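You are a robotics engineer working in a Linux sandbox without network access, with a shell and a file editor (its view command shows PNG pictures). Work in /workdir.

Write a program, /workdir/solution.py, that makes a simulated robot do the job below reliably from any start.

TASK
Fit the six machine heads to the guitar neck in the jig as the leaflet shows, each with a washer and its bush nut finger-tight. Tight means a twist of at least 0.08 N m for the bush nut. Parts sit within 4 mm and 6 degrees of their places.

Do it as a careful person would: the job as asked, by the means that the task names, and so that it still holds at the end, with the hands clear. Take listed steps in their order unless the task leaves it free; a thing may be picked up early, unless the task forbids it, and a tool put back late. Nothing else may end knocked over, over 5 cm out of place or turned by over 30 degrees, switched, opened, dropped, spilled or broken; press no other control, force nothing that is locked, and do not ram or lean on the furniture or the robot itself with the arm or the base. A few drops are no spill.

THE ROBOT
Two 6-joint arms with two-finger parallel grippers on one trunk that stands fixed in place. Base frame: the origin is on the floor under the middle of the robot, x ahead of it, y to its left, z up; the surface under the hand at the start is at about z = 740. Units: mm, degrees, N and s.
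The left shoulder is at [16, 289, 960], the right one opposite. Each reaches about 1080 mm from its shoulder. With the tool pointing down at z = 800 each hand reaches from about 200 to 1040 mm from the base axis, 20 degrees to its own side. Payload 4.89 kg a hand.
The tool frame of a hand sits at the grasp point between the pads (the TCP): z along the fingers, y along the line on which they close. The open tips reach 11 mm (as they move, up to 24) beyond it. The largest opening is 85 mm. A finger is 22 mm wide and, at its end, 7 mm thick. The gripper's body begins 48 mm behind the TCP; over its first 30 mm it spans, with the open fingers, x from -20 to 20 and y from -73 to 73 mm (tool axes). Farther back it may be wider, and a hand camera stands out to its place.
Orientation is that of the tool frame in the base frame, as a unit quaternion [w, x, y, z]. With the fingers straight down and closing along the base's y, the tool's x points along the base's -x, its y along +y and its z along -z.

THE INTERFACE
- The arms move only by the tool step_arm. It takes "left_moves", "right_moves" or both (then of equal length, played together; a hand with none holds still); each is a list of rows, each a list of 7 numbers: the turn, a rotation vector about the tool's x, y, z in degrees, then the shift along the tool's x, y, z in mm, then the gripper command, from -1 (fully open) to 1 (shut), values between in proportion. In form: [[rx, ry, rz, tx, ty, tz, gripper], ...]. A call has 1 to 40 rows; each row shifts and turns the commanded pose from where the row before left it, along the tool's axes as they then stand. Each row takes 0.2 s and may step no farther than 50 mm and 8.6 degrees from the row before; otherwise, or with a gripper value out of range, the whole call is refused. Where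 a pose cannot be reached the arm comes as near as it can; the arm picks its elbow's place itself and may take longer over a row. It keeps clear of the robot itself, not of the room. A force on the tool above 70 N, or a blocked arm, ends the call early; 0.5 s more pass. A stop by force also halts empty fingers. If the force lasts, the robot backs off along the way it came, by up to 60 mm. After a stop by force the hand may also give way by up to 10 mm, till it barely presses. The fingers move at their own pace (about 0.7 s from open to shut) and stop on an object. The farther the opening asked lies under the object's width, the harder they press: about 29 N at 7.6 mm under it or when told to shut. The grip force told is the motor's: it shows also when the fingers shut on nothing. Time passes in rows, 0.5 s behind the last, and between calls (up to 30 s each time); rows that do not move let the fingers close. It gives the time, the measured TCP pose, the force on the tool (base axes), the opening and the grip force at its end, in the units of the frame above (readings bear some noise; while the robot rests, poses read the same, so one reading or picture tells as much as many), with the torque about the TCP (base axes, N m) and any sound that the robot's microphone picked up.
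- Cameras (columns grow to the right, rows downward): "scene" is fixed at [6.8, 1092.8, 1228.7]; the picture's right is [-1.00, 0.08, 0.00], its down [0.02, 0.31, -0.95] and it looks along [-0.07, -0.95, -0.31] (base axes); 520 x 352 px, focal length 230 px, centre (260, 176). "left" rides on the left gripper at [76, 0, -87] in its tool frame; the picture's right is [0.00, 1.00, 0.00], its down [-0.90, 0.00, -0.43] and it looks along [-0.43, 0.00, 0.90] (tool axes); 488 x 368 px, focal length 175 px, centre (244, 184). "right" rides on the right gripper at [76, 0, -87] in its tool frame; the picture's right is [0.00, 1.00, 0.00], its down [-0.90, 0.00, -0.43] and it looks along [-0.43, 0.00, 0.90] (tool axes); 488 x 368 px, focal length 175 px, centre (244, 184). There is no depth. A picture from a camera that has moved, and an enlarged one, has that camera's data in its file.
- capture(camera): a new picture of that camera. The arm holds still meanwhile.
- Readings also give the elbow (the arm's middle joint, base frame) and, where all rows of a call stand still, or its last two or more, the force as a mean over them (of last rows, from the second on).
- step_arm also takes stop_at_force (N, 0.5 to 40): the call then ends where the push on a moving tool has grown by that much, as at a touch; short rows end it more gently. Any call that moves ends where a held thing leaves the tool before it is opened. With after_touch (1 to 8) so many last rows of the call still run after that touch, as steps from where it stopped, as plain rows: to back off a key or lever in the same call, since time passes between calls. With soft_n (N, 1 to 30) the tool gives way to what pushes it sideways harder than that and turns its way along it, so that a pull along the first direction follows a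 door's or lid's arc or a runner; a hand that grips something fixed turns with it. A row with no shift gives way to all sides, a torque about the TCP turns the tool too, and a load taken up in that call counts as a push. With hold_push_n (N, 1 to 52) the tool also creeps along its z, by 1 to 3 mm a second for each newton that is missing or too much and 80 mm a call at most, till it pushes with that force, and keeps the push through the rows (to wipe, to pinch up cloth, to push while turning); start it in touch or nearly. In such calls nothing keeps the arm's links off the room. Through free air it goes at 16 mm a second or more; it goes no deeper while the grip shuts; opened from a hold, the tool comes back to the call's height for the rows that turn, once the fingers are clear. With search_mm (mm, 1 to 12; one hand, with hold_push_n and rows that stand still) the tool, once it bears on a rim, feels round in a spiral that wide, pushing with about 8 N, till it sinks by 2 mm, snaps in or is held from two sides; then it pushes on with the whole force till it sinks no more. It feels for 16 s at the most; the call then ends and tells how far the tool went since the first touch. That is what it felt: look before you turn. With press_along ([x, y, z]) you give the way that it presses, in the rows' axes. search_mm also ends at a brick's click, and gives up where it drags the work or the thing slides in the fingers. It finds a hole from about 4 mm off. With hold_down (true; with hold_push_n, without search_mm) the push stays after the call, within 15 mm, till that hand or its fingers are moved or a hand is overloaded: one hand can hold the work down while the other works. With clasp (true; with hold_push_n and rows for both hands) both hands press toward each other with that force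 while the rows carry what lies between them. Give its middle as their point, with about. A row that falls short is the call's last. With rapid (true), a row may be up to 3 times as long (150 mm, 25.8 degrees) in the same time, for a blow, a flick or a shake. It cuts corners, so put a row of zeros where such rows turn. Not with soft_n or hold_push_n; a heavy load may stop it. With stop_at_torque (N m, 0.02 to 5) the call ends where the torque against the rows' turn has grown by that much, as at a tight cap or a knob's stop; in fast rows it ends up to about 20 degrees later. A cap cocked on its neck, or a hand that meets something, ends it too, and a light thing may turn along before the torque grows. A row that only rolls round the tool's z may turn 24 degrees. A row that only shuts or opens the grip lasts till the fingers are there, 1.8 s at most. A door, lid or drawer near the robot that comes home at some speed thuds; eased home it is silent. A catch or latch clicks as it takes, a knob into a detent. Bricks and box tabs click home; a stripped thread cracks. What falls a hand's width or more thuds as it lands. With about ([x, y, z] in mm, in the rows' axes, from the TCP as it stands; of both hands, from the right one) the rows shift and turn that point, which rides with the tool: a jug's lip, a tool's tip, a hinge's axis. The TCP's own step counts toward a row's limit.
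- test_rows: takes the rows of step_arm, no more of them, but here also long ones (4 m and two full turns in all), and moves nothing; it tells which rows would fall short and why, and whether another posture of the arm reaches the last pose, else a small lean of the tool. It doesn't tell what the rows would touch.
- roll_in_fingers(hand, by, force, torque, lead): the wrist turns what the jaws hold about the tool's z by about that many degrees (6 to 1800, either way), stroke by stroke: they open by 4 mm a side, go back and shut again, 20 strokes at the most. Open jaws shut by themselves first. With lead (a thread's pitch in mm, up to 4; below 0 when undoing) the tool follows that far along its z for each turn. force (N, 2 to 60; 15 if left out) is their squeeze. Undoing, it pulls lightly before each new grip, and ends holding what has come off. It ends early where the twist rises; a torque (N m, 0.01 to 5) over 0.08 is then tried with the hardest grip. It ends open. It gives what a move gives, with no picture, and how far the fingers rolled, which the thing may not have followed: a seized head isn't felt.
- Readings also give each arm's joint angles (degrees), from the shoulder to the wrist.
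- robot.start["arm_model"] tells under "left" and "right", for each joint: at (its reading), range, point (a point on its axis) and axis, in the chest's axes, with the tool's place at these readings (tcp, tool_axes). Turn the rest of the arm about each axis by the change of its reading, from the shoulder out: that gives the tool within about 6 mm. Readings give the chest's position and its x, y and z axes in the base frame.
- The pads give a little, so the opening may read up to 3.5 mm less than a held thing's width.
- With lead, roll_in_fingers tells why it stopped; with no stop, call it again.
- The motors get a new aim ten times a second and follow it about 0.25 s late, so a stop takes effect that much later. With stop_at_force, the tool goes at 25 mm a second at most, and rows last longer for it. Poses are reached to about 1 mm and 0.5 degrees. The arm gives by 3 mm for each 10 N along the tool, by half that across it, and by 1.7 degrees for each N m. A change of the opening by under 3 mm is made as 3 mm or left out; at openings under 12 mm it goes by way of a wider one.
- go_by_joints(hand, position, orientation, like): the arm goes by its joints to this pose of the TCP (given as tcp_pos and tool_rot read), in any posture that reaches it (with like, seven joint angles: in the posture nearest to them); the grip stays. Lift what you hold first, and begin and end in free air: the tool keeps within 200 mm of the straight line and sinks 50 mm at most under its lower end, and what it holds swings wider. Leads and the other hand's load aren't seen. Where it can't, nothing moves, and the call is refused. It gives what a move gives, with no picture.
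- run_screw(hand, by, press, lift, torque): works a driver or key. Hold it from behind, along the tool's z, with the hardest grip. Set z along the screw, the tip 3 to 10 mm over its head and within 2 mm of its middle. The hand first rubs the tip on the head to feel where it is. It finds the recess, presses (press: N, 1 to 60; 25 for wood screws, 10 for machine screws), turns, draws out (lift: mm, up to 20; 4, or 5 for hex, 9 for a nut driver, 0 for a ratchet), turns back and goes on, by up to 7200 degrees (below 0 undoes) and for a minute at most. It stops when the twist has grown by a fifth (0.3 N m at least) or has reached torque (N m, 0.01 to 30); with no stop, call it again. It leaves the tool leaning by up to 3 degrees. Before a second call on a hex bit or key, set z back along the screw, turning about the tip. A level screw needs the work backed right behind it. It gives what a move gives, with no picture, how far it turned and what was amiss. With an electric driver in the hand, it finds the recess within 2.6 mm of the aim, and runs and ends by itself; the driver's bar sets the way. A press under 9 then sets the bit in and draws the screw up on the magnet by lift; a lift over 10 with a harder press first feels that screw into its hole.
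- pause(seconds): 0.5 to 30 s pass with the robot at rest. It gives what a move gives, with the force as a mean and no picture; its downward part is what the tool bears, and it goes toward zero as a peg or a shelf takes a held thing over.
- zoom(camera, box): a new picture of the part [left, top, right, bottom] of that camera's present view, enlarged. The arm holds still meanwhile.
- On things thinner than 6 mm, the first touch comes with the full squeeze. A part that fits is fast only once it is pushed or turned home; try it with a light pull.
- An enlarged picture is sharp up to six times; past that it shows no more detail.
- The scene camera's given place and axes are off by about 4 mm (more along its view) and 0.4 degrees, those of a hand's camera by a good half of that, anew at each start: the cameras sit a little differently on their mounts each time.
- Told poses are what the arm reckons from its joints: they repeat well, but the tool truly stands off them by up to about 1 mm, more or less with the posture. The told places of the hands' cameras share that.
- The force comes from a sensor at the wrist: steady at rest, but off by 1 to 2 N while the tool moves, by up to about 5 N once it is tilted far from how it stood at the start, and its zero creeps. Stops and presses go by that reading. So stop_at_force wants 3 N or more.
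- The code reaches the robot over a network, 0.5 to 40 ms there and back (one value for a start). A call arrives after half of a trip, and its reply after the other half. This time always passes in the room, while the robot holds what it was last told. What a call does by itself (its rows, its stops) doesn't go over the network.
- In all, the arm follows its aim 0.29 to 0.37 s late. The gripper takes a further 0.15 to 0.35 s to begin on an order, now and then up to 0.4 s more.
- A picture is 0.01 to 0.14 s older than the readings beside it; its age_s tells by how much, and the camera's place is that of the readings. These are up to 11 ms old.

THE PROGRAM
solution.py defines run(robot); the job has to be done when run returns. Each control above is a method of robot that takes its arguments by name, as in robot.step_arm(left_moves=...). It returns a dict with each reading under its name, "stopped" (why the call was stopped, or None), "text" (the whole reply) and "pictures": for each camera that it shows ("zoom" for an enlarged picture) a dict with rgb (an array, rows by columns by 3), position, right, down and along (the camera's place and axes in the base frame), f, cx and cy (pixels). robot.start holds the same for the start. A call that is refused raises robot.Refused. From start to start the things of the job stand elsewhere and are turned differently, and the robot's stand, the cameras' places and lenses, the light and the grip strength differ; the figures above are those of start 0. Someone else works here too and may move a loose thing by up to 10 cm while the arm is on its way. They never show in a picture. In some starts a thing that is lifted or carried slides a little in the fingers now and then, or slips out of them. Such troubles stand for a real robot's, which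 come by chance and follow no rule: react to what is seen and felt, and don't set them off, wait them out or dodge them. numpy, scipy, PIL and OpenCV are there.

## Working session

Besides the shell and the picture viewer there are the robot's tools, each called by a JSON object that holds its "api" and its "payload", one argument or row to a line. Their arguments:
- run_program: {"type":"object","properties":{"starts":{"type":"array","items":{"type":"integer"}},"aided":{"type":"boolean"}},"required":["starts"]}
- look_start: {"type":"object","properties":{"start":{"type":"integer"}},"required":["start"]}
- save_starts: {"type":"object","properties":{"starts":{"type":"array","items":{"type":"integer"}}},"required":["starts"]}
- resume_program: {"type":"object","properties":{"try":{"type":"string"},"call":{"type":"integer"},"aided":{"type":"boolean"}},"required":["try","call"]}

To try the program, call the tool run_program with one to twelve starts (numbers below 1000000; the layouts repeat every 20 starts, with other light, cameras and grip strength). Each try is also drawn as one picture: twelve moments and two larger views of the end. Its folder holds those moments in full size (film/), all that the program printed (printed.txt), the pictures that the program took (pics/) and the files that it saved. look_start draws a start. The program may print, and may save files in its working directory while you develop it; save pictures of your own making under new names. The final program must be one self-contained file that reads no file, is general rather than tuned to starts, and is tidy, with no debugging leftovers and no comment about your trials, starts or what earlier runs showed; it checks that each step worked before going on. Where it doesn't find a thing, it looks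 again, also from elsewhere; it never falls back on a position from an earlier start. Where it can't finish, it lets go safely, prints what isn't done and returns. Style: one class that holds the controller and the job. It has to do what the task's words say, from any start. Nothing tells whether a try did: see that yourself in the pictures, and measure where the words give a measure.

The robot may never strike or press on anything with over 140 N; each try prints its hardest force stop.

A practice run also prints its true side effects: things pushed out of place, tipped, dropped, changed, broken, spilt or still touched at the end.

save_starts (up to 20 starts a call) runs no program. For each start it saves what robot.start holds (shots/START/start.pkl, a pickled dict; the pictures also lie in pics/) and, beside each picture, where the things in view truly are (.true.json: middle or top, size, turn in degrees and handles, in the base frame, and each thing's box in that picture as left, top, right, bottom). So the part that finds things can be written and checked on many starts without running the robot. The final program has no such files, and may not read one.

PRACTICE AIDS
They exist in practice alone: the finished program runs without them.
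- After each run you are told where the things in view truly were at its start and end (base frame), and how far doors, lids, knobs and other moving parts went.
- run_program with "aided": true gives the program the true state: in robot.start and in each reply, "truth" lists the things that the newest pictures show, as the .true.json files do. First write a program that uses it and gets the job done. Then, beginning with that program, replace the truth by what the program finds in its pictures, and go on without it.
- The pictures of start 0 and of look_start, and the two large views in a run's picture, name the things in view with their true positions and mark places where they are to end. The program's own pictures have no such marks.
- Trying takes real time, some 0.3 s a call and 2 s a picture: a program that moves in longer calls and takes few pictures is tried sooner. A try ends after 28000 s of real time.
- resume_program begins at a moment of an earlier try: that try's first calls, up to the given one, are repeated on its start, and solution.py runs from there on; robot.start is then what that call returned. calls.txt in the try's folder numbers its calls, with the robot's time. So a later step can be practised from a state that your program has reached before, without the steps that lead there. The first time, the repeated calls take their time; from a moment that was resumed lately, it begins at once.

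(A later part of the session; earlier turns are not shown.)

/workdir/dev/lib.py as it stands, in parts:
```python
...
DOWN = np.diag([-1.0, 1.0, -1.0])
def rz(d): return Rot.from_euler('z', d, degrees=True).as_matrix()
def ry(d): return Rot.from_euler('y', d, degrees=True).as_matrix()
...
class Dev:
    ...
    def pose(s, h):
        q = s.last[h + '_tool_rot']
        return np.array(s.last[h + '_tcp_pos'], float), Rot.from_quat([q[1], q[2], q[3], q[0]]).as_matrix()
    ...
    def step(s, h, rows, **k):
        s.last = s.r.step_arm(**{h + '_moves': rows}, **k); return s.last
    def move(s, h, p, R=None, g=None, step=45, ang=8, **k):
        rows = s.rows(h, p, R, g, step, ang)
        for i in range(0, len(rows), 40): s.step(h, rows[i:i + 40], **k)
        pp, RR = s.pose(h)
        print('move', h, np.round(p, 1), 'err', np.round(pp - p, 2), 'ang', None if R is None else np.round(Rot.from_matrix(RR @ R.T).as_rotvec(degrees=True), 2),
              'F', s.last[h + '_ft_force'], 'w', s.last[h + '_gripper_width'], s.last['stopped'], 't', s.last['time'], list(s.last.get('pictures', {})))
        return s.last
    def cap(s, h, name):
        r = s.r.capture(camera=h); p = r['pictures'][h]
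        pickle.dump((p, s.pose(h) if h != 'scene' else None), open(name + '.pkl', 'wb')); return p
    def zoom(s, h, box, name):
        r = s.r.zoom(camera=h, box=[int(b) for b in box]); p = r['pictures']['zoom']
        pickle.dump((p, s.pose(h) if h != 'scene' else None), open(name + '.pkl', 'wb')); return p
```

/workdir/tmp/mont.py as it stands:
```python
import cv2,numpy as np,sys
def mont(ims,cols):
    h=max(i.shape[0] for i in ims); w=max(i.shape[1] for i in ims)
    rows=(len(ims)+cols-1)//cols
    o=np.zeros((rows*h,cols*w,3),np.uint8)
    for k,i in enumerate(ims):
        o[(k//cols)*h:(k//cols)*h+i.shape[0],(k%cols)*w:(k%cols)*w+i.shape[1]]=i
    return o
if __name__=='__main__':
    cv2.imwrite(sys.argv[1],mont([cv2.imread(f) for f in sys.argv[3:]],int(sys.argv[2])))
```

View /workdir/tmp/a.png

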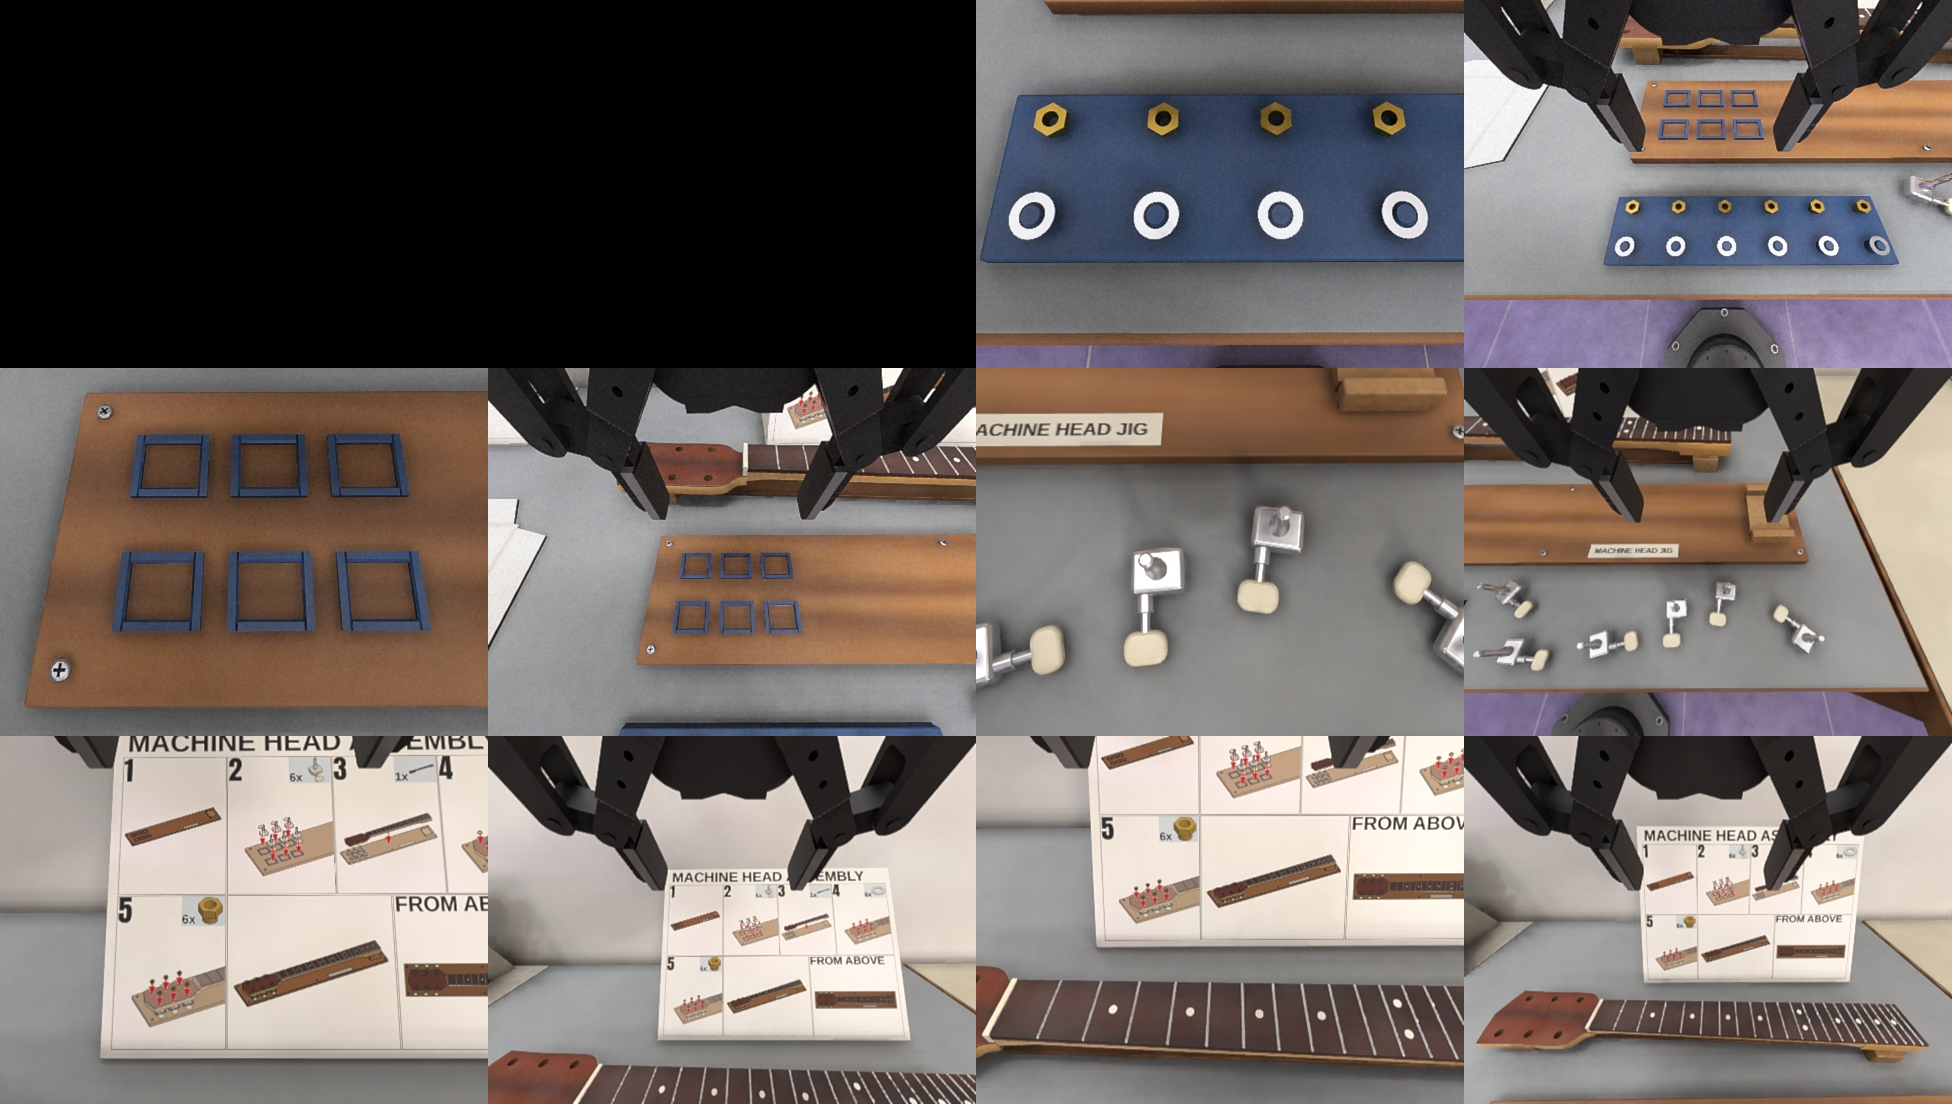

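```bash
cd /workdir; cat >> dev/lib.py <<'E'
    def look(s, h, target, dist, elev, az, name, fov, off=-18):
        """camera looks at target from dist, elev deg over the horizon, heading az"""
        a = np.radians(az); e = np.radians(elev)
        v = np.array([np.cos(e) * np.cos(a), np.cos(e) * np.sin(a), -np.sin(e)])
        # ray in tool frame: 25.5+off from z toward -x
        k = 25.5 + off
        R = rz(az) @ ry(-(90 - elev - k)) @ DOWN
        c = np.array(target, float) - dist * v
        p = c - R @ np.array([76, 0, -87.])
        s.move(h, p, R)
        s.still(h)
        pic = s.cap(h, name + '_w')
        s.zoomat(h, pic, target, fov, name)
        return pic
    def still(s, h, n=2):
        s.step(h, [[0, 0, 0, 0, 0, 0, s.g[h]]] * n)
    def zoomat(s, h, pic, target, fov, name):
        d = np.array(target, float) - pic['position']
        z = d @ pic['along']; u = pic['cx'] + pic['f'] * (d @ pic['right']) / z; v_ = pic['cy'] + pic['f'] * (d @ pic['down']) / z
        w = fov / 2 * pic['f'] / z; hh = w * 368 / 488
        return s.zoom(h, [u - w, v_ - hh, u + w, v_ + hh], name)
E
cat > dev/e2.py <<'E'
def run(robot):
    d = Dev(robot)
    d.move('right', [680, -160, 1020], ry(-28) @ DOWN)
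    d.move('right', [720, -170, 1030], ry(-42) @ DOWN)
    d.still('right')
    p = d.cap('right', 'leaf2')
    for i,(u,v) in enumerate([(120,160),(190,160),(260,160),(330,160),(120,95),(190,95),(260,95),(330,95)]):
        pass
    for i,(u,v) in enumerate([(300,180),(235,180),(170,180),(330,105),(250,105),(165,105)]):
        d.zoom('right', [u-48, v-36, u+48, v+36], 'leafz%d'%i)
    d.move('right', [500, -350, 900], DOWN)
    d.look('right', [434,-399,755], 190, 89, 0, 'h_top', 85)
    d.look('right', [415,-347,755], 190, 40, 0, 'h_a', 85)
    d.look('right', [397,-285,755], 200, 35, 0, 'h_b', 85)
    d.look('right', [397,-285,755], 200, 35, 60, 'h_c', 85)
    d.move('right', [500, -380, 900], DOWN)
    d.look('right', [546,-480,765], 200, 89, 0, 'saddle_top', 120)
    d.look('right', [546,-480,765], 220, 40, 0, 'saddle_a', 120)
    d.look('right', [546,-480,765], 220, 40, 60, 'saddle_b', 120)
    d.look('right', [680,-370,765], 220, 35, 0, 'heel_a', 150)
    d.look('right', [680,-370,765], 220, 35, 50, 'heel_b', 150)
    d.move('right', [500, -450, 950], DOWN)
    d.look('left', [426, 87, 753], 180, 89, 0, 'nut_top', 80)
    d.look('left', [410, 87, 753], 190, 35, 0, 'nut_a', 85)
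    d.look('left', [410, 87, 753], 190, 35, -60, 'nut_b', 85)
    d.look('left', [546, 80, 753], 190, 89, 0, 'nest_top', 140)
    d.look('left', [546, 80, 753], 200, 35, 0, 'nest_a', 100)
    d.look('left', [546, 80, 753], 200, 35, -60, 'nest_b', 100)
    d.look('left', [700, 140, 780], 190, 89, 0, 'stock_top', 170)
    d.look('left', [700, 140, 770], 220, 30, 0, 'stock_a', 170)
    d.look('left', [700, 140, 770], 220, 30, -60, 'stock_b', 170)
    d.look('left', [700, 0, 770], 220, 30, 0, 'neck_a', 170)
E
cat dev/lib.py dev/e2.py > solution.py
```

```text
(no output)
```

{"api": "run_program", "payload": {
  "starts": [0]
}}

```text
start 0: the program ran to its end; ended at 67 s after 89 calls; force stops 0; side effects: none; picture: runs/003_start0/film.png
truly, at the start (base frame, mm): guitar neck middle [692.0, -105.0, 779.0], turned -92.0 degrees; machine head middle [386.0, -199.0, 759.0], turned 177.0 degrees; washer middle [392.0, 129.0, 757.0], turned -90.0 degrees; machine head middle [440.0, -165.0, 759.0], turned 153.0 degrees; washer middle [392.0, 87.0, 757.0], turned -90.0 degrees; machine head middle [397.0, -285.0, 759.0], turned -164.0 degrees; washer middle [392.0, 45.0, 757.0], turned -90.0 degrees; machine head middle [409.0, -471.0, 759.0], turned -40.0 degrees; washer middle [392.0, 3.0, 757.0], turned -90.0 degrees; machine head middle [415.0, -347.0, 759.0], turned 95.0 degrees; washer middle [392.0, -39.0, 757.0], turned -90.0 degrees; machine head middle [434.0, -399.0, 759.0], turned 82.0 degrees; washer middle [392.0, -81.0, 757.0], turned -90.0 degrees; bush nut middle [426.0, 129.0, 753.0], turned -90.0 degrees; bush nut middle [426.0, 87.0, 753.0], turned -90.0 degrees; bush nut middle [426.0, 45.0, 753.0], turned -90.0 degrees
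truly, at the end (base frame, mm): guitar neck middle [692.0, -105.0, 779.0], turned -92.0 degrees; machine head middle [386.0, -199.0, 759.0], turned 177.0 degrees; machine head middle [440.0, -165.0, 759.0], turned 153.0 degrees; machine head middle [397.0, -285.0, 759.0], turned -164.0 degrees; machine head middle [409.0, -471.0, 759.0], turned -40.0 degrees; machine head middle [415.0, -347.0, 759.0], turned 95.0 degrees; machine head middle [434.0, -399.0, 759.0], turned 82.0 degrees; neck stand middle [692.0, -114.0, 753.0], turned -92.0 degrees; peg board middle [409.0, 24.0, 749.0], turned -90.0 degrees; leaflet middle [876.0, -206.0, 873.0], turned -90.0 degrees; white parts box lid flap middle [552.0, 315.0, 741.0], turned to 0.0 degrees (shut 90.0, open 0.0); white parts box left lid wing middle [654.0, 409.0, 741.0], turned to 0.0 degrees (shut 90.0, open 0.0); white parts box lid middle [552.0, 413.0, 741.0], turned to 0.0 degrees (shut 90.0, open 0.0)
truly, parts that move: white parts box lid flap turns from 90 (shut) to 0 (open) degrees: 0 at the start, 0 to 0 on the way, 0 at the end; white parts box left lid wing turns from 90 (shut) to 0 (open) degrees: 0 at the start, 0 to 0 on the way, 0 at the end; white parts box lid turns from 90 (shut) to 0 (open) degrees: 0 at the start, 0 to 0 on the way, 0 at the end; white parts box right lid wing turns from 90 (shut) to 0 (open) degrees: 0 at the start, 0 to 0 on the way, 0 at the end; white parts box back wall turns from 90 (shut) to 0 (open) degrees: -0 at the start, -0 to -0 on the way, -0 at the end; white parts box right back ear turns from 90 (shut) to 0 (open) degrees: 0 at the start, 0 to 0 on the way, 0 at the end; white parts box left back ear turns from 90 (shut) to 0 (open) degrees: 0 at the start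, 0 to 0 on the way, 0 at the end
9] err [-0.85  0.2   0.57] ang [0.12 0.15 0.11] F [1.5, 0.7, 0.7] w 85.1 None t 7.3 []
move right [ 384.3 -347.   864.3] err [ 35.84 -16.3   -4.73] ang [ 0.02 15.79 -0.36] F [-1.2, 0.9, -0.4] w 85.1 None t 10.0 []
move right [ 348.7 -285.   867. ] err [ 71.74 -78.3   -7.47] ang [ 0.03 20.9  -0.36] F [-1.0, 0.7, -0.4] w 85.1 None t 11.9 []
move right [ 372.8 -326.9  867. ] err [ 47.57 -36.43  -7.47] ang [-10.91  18.98 -59.67] F [-1.4, 0.7, -0.5] w 85.1 None t 13.8 []
move right [ 500 -380  900] err [-0.2  0.8  0.4] ang [-0.23  0.34  0.23] F [-0.2, 0.2, -0.3] w 85.1 None t 16.2 []
move right [ 608.2 -480.   869.9] err [ 0.53 -0.4   0.67] ang [ 0.12 -0.19  0.11] F [0.7, 0.7, 0.9] w 85.1 None t 17.6 []
move right [ 492.3 -480.   893.6] err [-0.58  0.4   0.88] ang [ 0.04  0.15 -0.11] F [-2.2, 1.9, -0.4] w 85.1 None t 20.7 []
move right [ 519.1 -526.5  893.6] err [-0.04  0.52 -0.22] ang [ 0.13 -0.49 -0.07] F [0.9, 4.0, 0.2] w 85.1 None t 24.0 []
move right [ 615.3 -370.   888.4] err [-0.77 -0.5  -0.84] ang [0.   0.32 0.  ] F [-3.2, 0.9, -1.0] w 85.1 None t 27.3 []
move right [ 638.4 -419.6  888.4] err [ 0.2   0.78 -0.04] ang [ 0.19 -0.22  0.08] F [-0.5, 4.0, -0.3] w 85.1 None t 30.4 []
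move right [ 500 -450  950] err [ 0.4 -0.4  0.5] ang [-0.34  0.    0.23] F [0.8, 0.8, -0.2] w 85.1 None t 34.1 []
move left [488.5  87.  837.9] err [-0.02  0.   -0.13] ang [ 0.11 -0.08 -0.01] F [-0.1, -0.3, 0.3] w 85.1 None t 35.5 []
move left [369.8  87.  859.2] err [-0.25  0.2   1.26] ang [-0.42  0.32 -0.18] F [-0.1, 0.6, -0.6] w 85.1 None t 38.6 []
move left [389.9 121.8 859.2] err [-0.42 -0.27 -0.04] ang [-0.05 -0.1   0.12] F [-0.4, -1.3, -0.8] w 85.1 None t 42.0 []
move left [608.3  80.  847.9] err [0.05 0.5  0.17] ang [0.12 0.15 0.11] F [-0.5, -0.1, 0.6] w 85.1 None t 45.6 []
move left [497.7  80.  865. ] err [-0.36 -0.2   0.03] ang [-0.2  -0.04  0.16] F [0.7, -0.2, -0.5] w 85.1 None t 48.7 []
move left [521.8 121.9 865. ] err [0.27 0.13 0.33] ang [ 0.23 -0.14  0.09] F [-0.5, -1.3, -1.1] w 85.1 None t 52.2 []
move left [762.3 140.  874.9] err [-0.15 -0.9  -0.43] ang [-0.02  0.15 -0.34] F [0.7, -0.4, -0.1] w 85.1 None t 56.0 []
move left [624.8 140.  887.3] err [-0.06 -0.2   0.27] ang [-0.21  0.19 -0.1 ] F [0.7, -0.3, -0.6] w 85.1 None t 59.3 []
move left [662.4 205.2 887.3] err [0.62 0.04 0.37] ang [ 0.22 -0.11  0.06] F [-0.4, -1.8, -0.8] w 85.1 None t 62.6 []
move left [624.8   0.  887.3] err [-0.76  0.5   0.37] ang [0.   0.04 0.  ] F [0.3, 0.8, -0.2] w 85.1 None t 65.9 []
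```

```bash
cd /workdir; cat > tmp/pk.py <<'E'
import sys,pickle,cv2,numpy as np
sys.path.insert(0,'/workdir/tmp')
from mont import mont
out,cols,run=sys.argv[1],int(sys.argv[2]),sys.argv[3]
ims=[]
for n in sys.argv[4:]:
    p=pickle.load(open(f'{run}/{n}.pkl','rb'))[0]
    im=np.ascontiguousarray(p['rgb'][::-1,::-1,::-1]); cv2.putText(im,n,(4,14),0,0.5,(0,255,255),1); ims.append(im)
cv2.imwrite(out,mont(ims,cols))
E
python3 tmp/pk.py tmp/a.png 3 runs/003_start0 leafz0 leafz1 leafz2 leafz3 leafz4 leafz5;  python3 tmp/pk.py tmp/b.png 3 runs/003_start0 h_top h_a h_b h_c saddle_top saddle_a saddle_b heel_a heel_b; python3 tmp/pk.py tmp/c.png 3 runs/003_start0 nut_top nut_a nut_b nest_top nest_a nest_b stock_top stock_a stock_b neck_a
```

```text
(no output)
```

View /workdir/tmp/a.png

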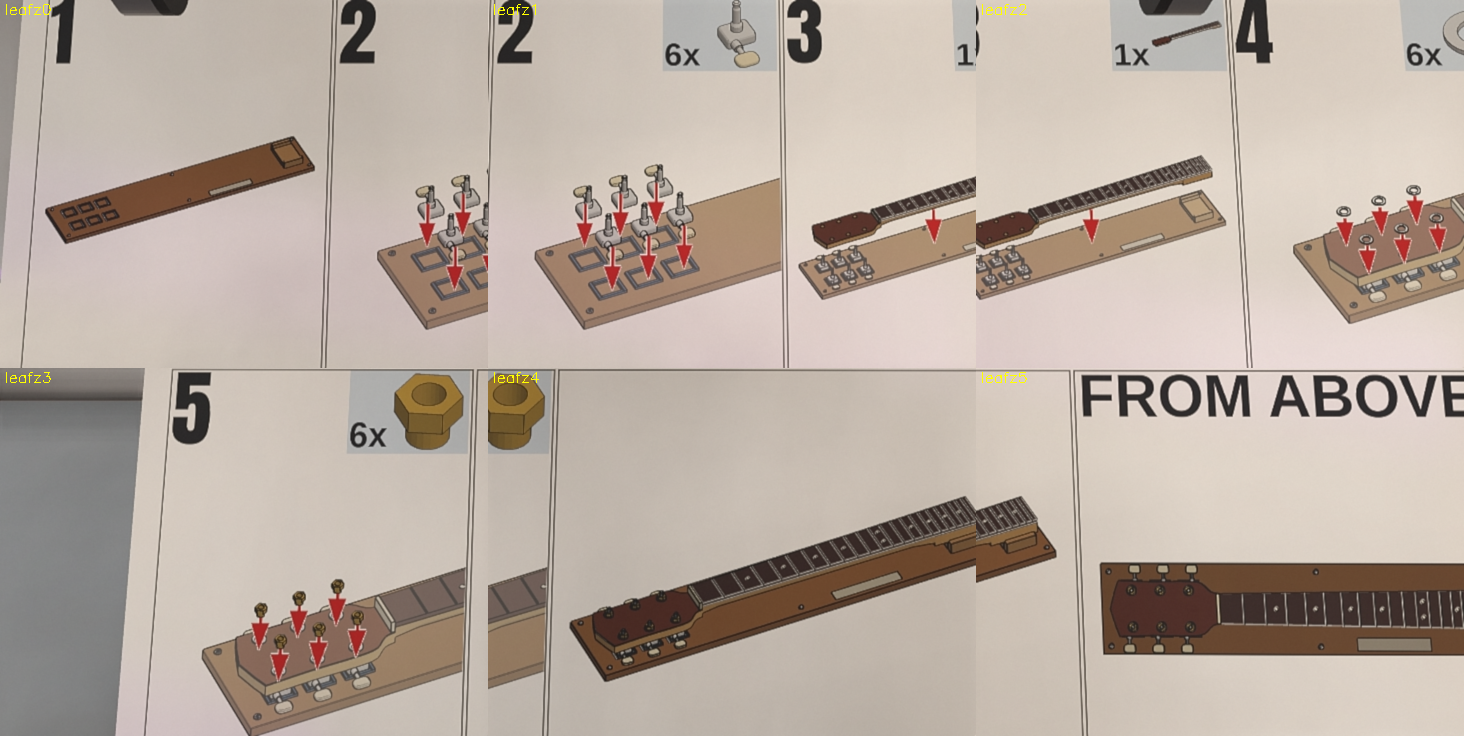

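View /workdir/tmp/b.png

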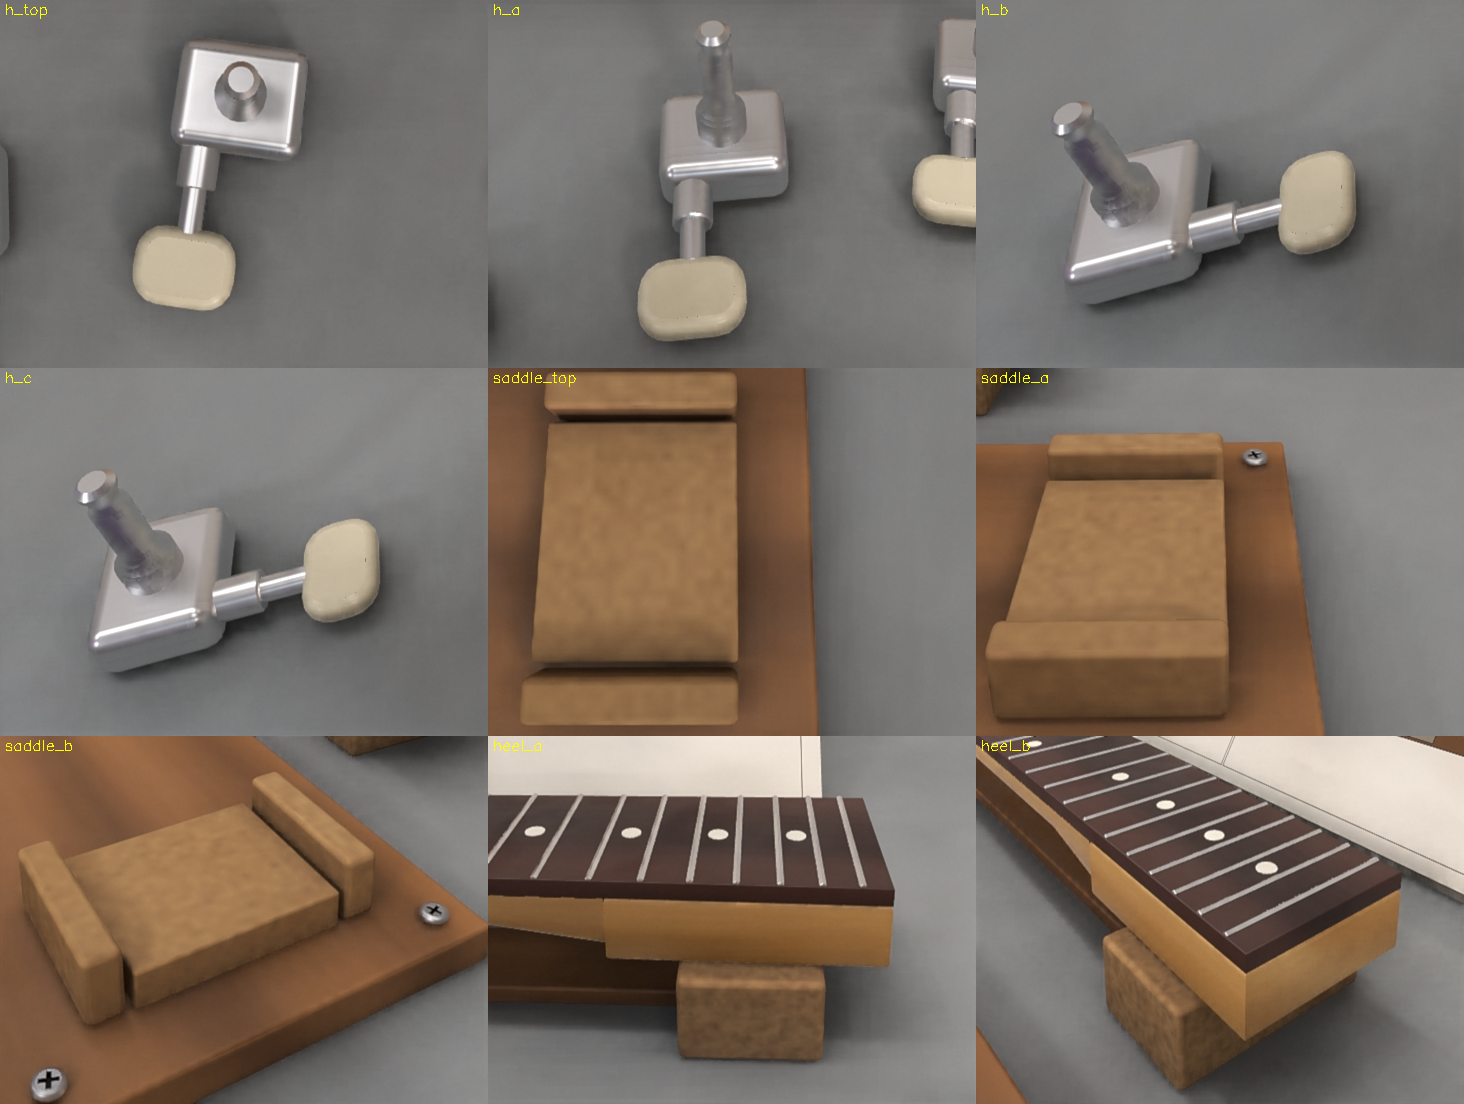

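View /workdir/tmp/c.png

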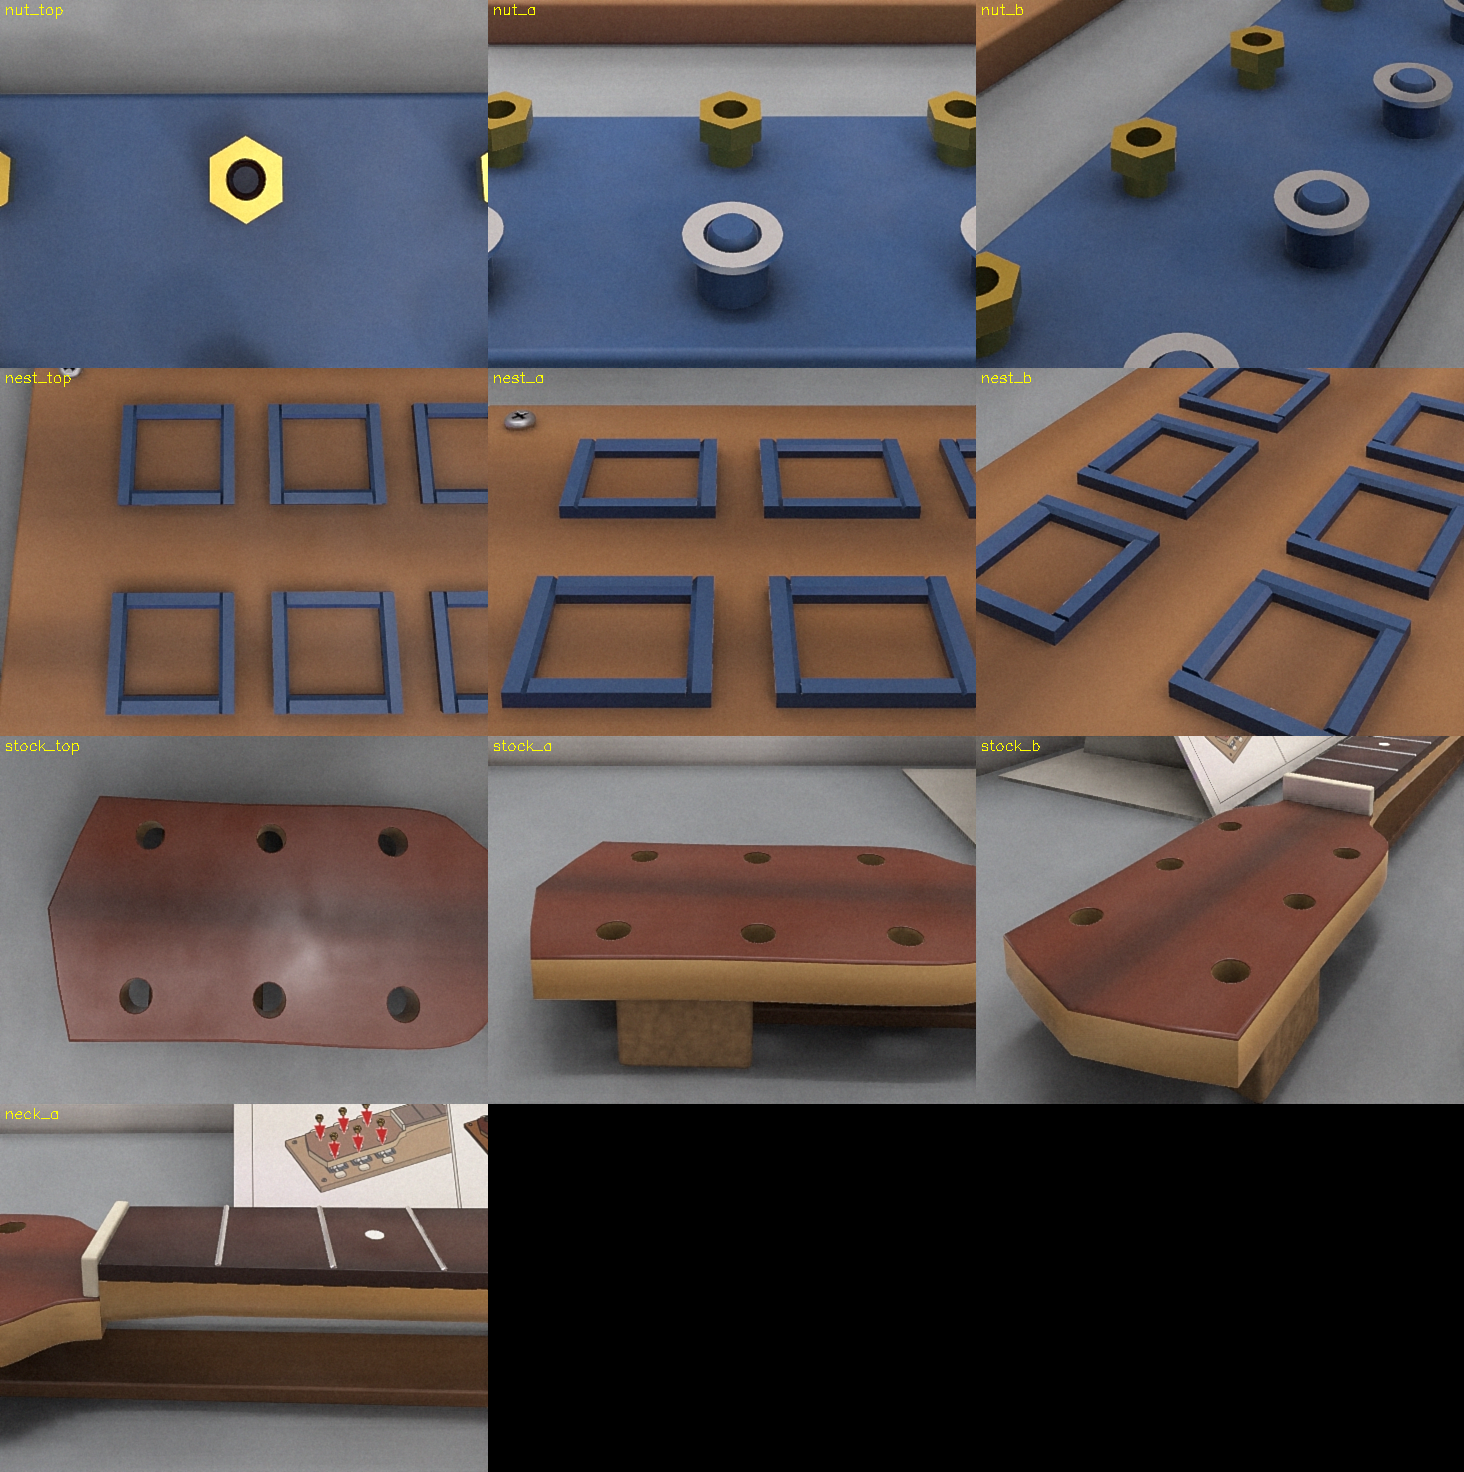

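```bash
cd /workdir; cat > dev/e3.py <<'E'
def run(robot):
    d = Dev(robot); h='right'
    d.move('left', [450, 450, 1003], DOWN)
    d.move(h, [546, 80, 850], DOWN)
    def show(tag):
        p,R=d.pose(h); print(tag, p, np.round(Rot.from_matrix(R@DOWN.T).as_rotvec(degrees=True),2), d.last[h+'_ft_force'], d.last[h+'_torque'], d.last[h+'_gripper_width'], d.last[h+'_gripper_force'], d.last['stopped'], d.last['time'])
    show('a')
    for i in range(3):
        d.step(h, [[0,0,0,0,0,0,-1]]); show('zero')
    for i in range(2):
        d.last=robot.pause(seconds=0.5); show('pause')
    for i in range(6):
        d.step(h, [[0,0,0,0,0.2,0,-1]]); show('y+.2')
    for i in range(6):
        d.step(h, [[0,0,0,0,-0.2,0,-1]]); show('y-.2')
    for i in range(4):
        d.step(h, [[0,0,0,1,0,0,-1]]); show('x+1')
    for i in range(4):
        d.step(h, [[0,0,0,0,0,3,-1]]); show('z+3')
    for i in range(4):
        d.step(h, [[0,0,0.3,0,0,0,-1]]); show('rz')
    for i in range(4):
        d.move(h, [546, 80, 850], DOWN)
    # calibration views
    k=0
    for yaw,(dx,dz) in [(0,(0,800)),(0,(20,860)),(60,(10,820)),(120,(10,820)),(-60,(10,820)),(-120,(10,820))]:
        R=rz(yaw)@DOWN
        if yaw==-60: d.move(h,[546,80,850],DOWN)
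        d.move(h, np.array([546,80,dz])+rz(yaw)@[dx+20,0,0], R); d.still(h)
        pic=d.cap(h,'cal%d_w'%k); d.zoomat(h,pic,[546,80,753],170,'cal%d'%k); k+=1
    d.move(h,[546,-100,850],DOWN)
    # fingers
    for g in (-1,-0.5,0,0.3,0.5,0.65,0.75,0.85,1):
        d.g[h]=g
        d.move(h,[546,-100,790],DOWN); d.still(h,4); show('g%s'%g)
        pic=d.cap(h,'fing%s_w'%g)
        if g>=0.3: d.zoom(h,[244-50,230-50,244+50,230+25],'fing%s'%g)
        d.step(h,[[0,0,0,0,0,2,g]]*20,stop_at_force=4); show('touch')
        d.still(h,3); show('rest')
        d.step(h,[[0,0,0,0,0,-1,g]]+[[0,0,0,0,0,0,g]]*3); show('up1')
    print(d.last['text'])
    d.move(h,[546,-100,850],DOWN)
E
cat dev/lib.py dev/e3.py > solution.py
```

```text
(no output)
```

{"api": "run_program", "payload": {
  "starts": [0],
  "aided": true
}}

```text
start 0: the program ran to its end; ended at 132 s after 122 calls; force stops 0; side effects: none; picture: runs/004_start0/film.png
truly, at the start (base frame, mm): guitar neck middle [692.0, -105.0, 779.0], turned -92.0 degrees; machine head middle [386.0, -199.0, 759.0], turned 177.0 degrees; washer middle [392.0, 129.0, 757.0], turned -90.0 degrees; machine head middle [440.0, -165.0, 759.0], turned 153.0 degrees; washer middle [392.0, 87.0, 757.0], turned -90.0 degrees; machine head middle [397.0, -285.0, 759.0], turned -164.0 degrees; washer middle [392.0, 45.0, 757.0], turned -90.0 degrees; machine head middle [409.0, -471.0, 759.0], turned -40.0 degrees; washer middle [392.0, 3.0, 757.0], turned -90.0 degrees; machine head middle [415.0, -347.0, 759.0], turned 95.0 degrees; washer middle [392.0, -39.0, 757.0], turned -90.0 degrees; machine head middle [434.0, -399.0, 759.0], turned 82.0 degrees; washer middle [392.0, -81.0, 757.0], turned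 -90.0 degrees; bush nut middle [426.0, 129.0, 753.0], turned -90.0 degrees; bush nut middle [426.0, 87.0, 753.0], turned -90.0 degrees; bush nut middle [426.0, 45.0, 753.0], turned -90.0 degrees
truly, at the end (base frame, mm): guitar neck middle [692.0, -105.0, 779.0], turned -92.0 degrees; machine head middle [386.0, -199.0, 759.0], turned 177.0 degrees; washer middle [392.0, 129.0, 757.0], turned -90.0 degrees; machine head middle [440.0, -165.0, 759.0], turned 153.0 degrees; washer middle [392.0, 87.0, 757.0], turned -90.0 degrees; machine head middle [397.0, -285.0, 759.0], turned -164.0 degrees; washer middle [392.0, 45.0, 757.0], turned -90.0 degrees; washer middle [392.0, 3.0, 757.0], turned -90.0 degrees; washer middle [392.0, -39.0, 757.0], turned -90.0 degrees; washer middle [392.0, -81.0, 757.0], turned -90.0 degrees; bush nut middle [426.0, 129.0, 753.0], turned -90.0 degrees; bush nut middle [426.0, 87.0, 753.0], turned -90.0 degrees; bush nut middle [426.0, 45.0, 753.0], turned -90.0 degrees; bush nut middle [426.0, 3.0, 753.0], turned -90.0 degrees; bush nut middle [426.0, -39.0, 753.0], turned -90.0 degrees; bush nut middle [426.0, -81.0, 753.0], turned -90.0 degrees
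2.6
rest [ 546.1 -100.1  776.6] [-0.34 -0.46  0.46] [-0.3, 0.4, 0.1] [-0.07, -0.04, 0.01] 10.3 0.1 None 113.9
up1 [ 546.2 -100.2  777.9] [-0.34 -0.46  0.46] [-0.4, 0.9, 0.3] [-0.14, -0.07, 0.0] 10.3 0.0 None 115.3
move right [ 546 -100  790] err [ 0.1  0.1 -0.6] ang [0.34 0.46 0.  ] F [-0.3, 0.2, -0.1] w 6.8 None t 116.8 []
g0.85 [546.1 -99.9 789.4] [0.34 0.46 0.  ] [-0.1, 0.2, -0.2] [-0.04, -0.02, -0.01] 6.8 0.0 None 118.2
touch [ 546.1 -100.2  776.7] [0.34 0.46 0.  ] [0.5, 0.7, 1.4] [-0.11, 0.05, 0.01] 6.8 0.1 stopped in row 9 (right hand): the force on the tool changed by as much as was asked; the commanded pose now lies on the row's line, as far along as the tool got 120.6
rest [ 546.1 -100.2  776.7] [0.34 0.46 0.  ] [0.5, 0.8, 0.9] [-0.12, 0.07, 0.01] 6.8 0.1 None 121.8
up1 [ 546.2 -100.   777.9] [0.34 0.46 0.  ] [0.6, 0.3, 0.9] [-0.06, 0.09, 0.0] 6.8 0.0 None 123.2
move right [ 546 -100  790] err [ 0.3  0.2 -0.5] ang [-0.23  0.    0.  ] F [0.7, 0.5, -0.4] w 0.0 None t 124.6 []
g1 [546.3 -99.8 789.5] [-0.23  0.    0.  ] [0.4, 0.7, -0.4] [-0.09, 0.06, -0.01] 0.0 23.2 None 126.0
touch [546.1 -99.7 776.3] [-0.23  0.    0.  ] [0.5, 0.7, 0.9] [-0.08, 0.04, 0.0] 0.0 23.1 stopped in row 9 (right hand): the force on the tool changed by as much as was asked; the commanded pose now lies on the row's line, as far along as the tool got 128.4
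rest [546.  -99.7 776.3] [-0.23  0.    0.  ] [0.6, 0.6, 0.9] [-0.08, 0.08, 0.0] 0.0 23.6 None 129.6
up1 [546.3 -99.7 777.6] [-0.23  0.    0.  ] [0.4, 0.6, 0.6] [-0.08, 0.04, 0.0] 0.0 23.1 None 131.0
time: 131.0
left_tcp_pos: [449.7, 449.4, 1002.9]
left_tool_rot: [0.0, 0.0, 1.0, 0.0]
left_ft_force: [0.4, 0.4, 0.7]
left_mean force: [0.4, 0.29, 0.67]
left_torque: [-0.03, 0.06, 0.01]
left_gripper_width: 85.1
left_gripper_force: 0.1
left_joint angles: [-24.4, -14.1, 0.0, 123.1, 108.9, 90.0, -24.3]
left_elbow: [-31.9, 370.9, 1371.9]
right_tcp_pos: [546.3, -99.7, 777.6]
right_tool_rot: [0.0, 0.0, 1.0, -0.002]
right_ft_force: [0.4, 0.6, 0.6]
right_mean force: [0.48, 0.57, 0.69]
right_torque: [-0.08, 0.04, 0.0]
right_gripper_width: 0.0
right_gripper_force: 23.1
right_joint angles: [20.1, 31.2, 0.0, 109.7, 140.8, 90.1, 20.1]
right_elbow: [264.0, -338.0, 1324.0]
right joints allow a turn about the tool's z of: [150.0, -190.0]
chest position: [-0.1, 0.1, 960.0]
chest axes: [[1.0, 0.0, 0.0], [0.0, 1.0, 0.0], [0.0, 0.0, 1.0]]
move right [ 546 -100  850] err [-1.1 -0.2 -0.6] ang [ 0.   -0.34  0.  ] F [-0.1, 0.5, -0.7] w 0.0 None t 132.0 []
```

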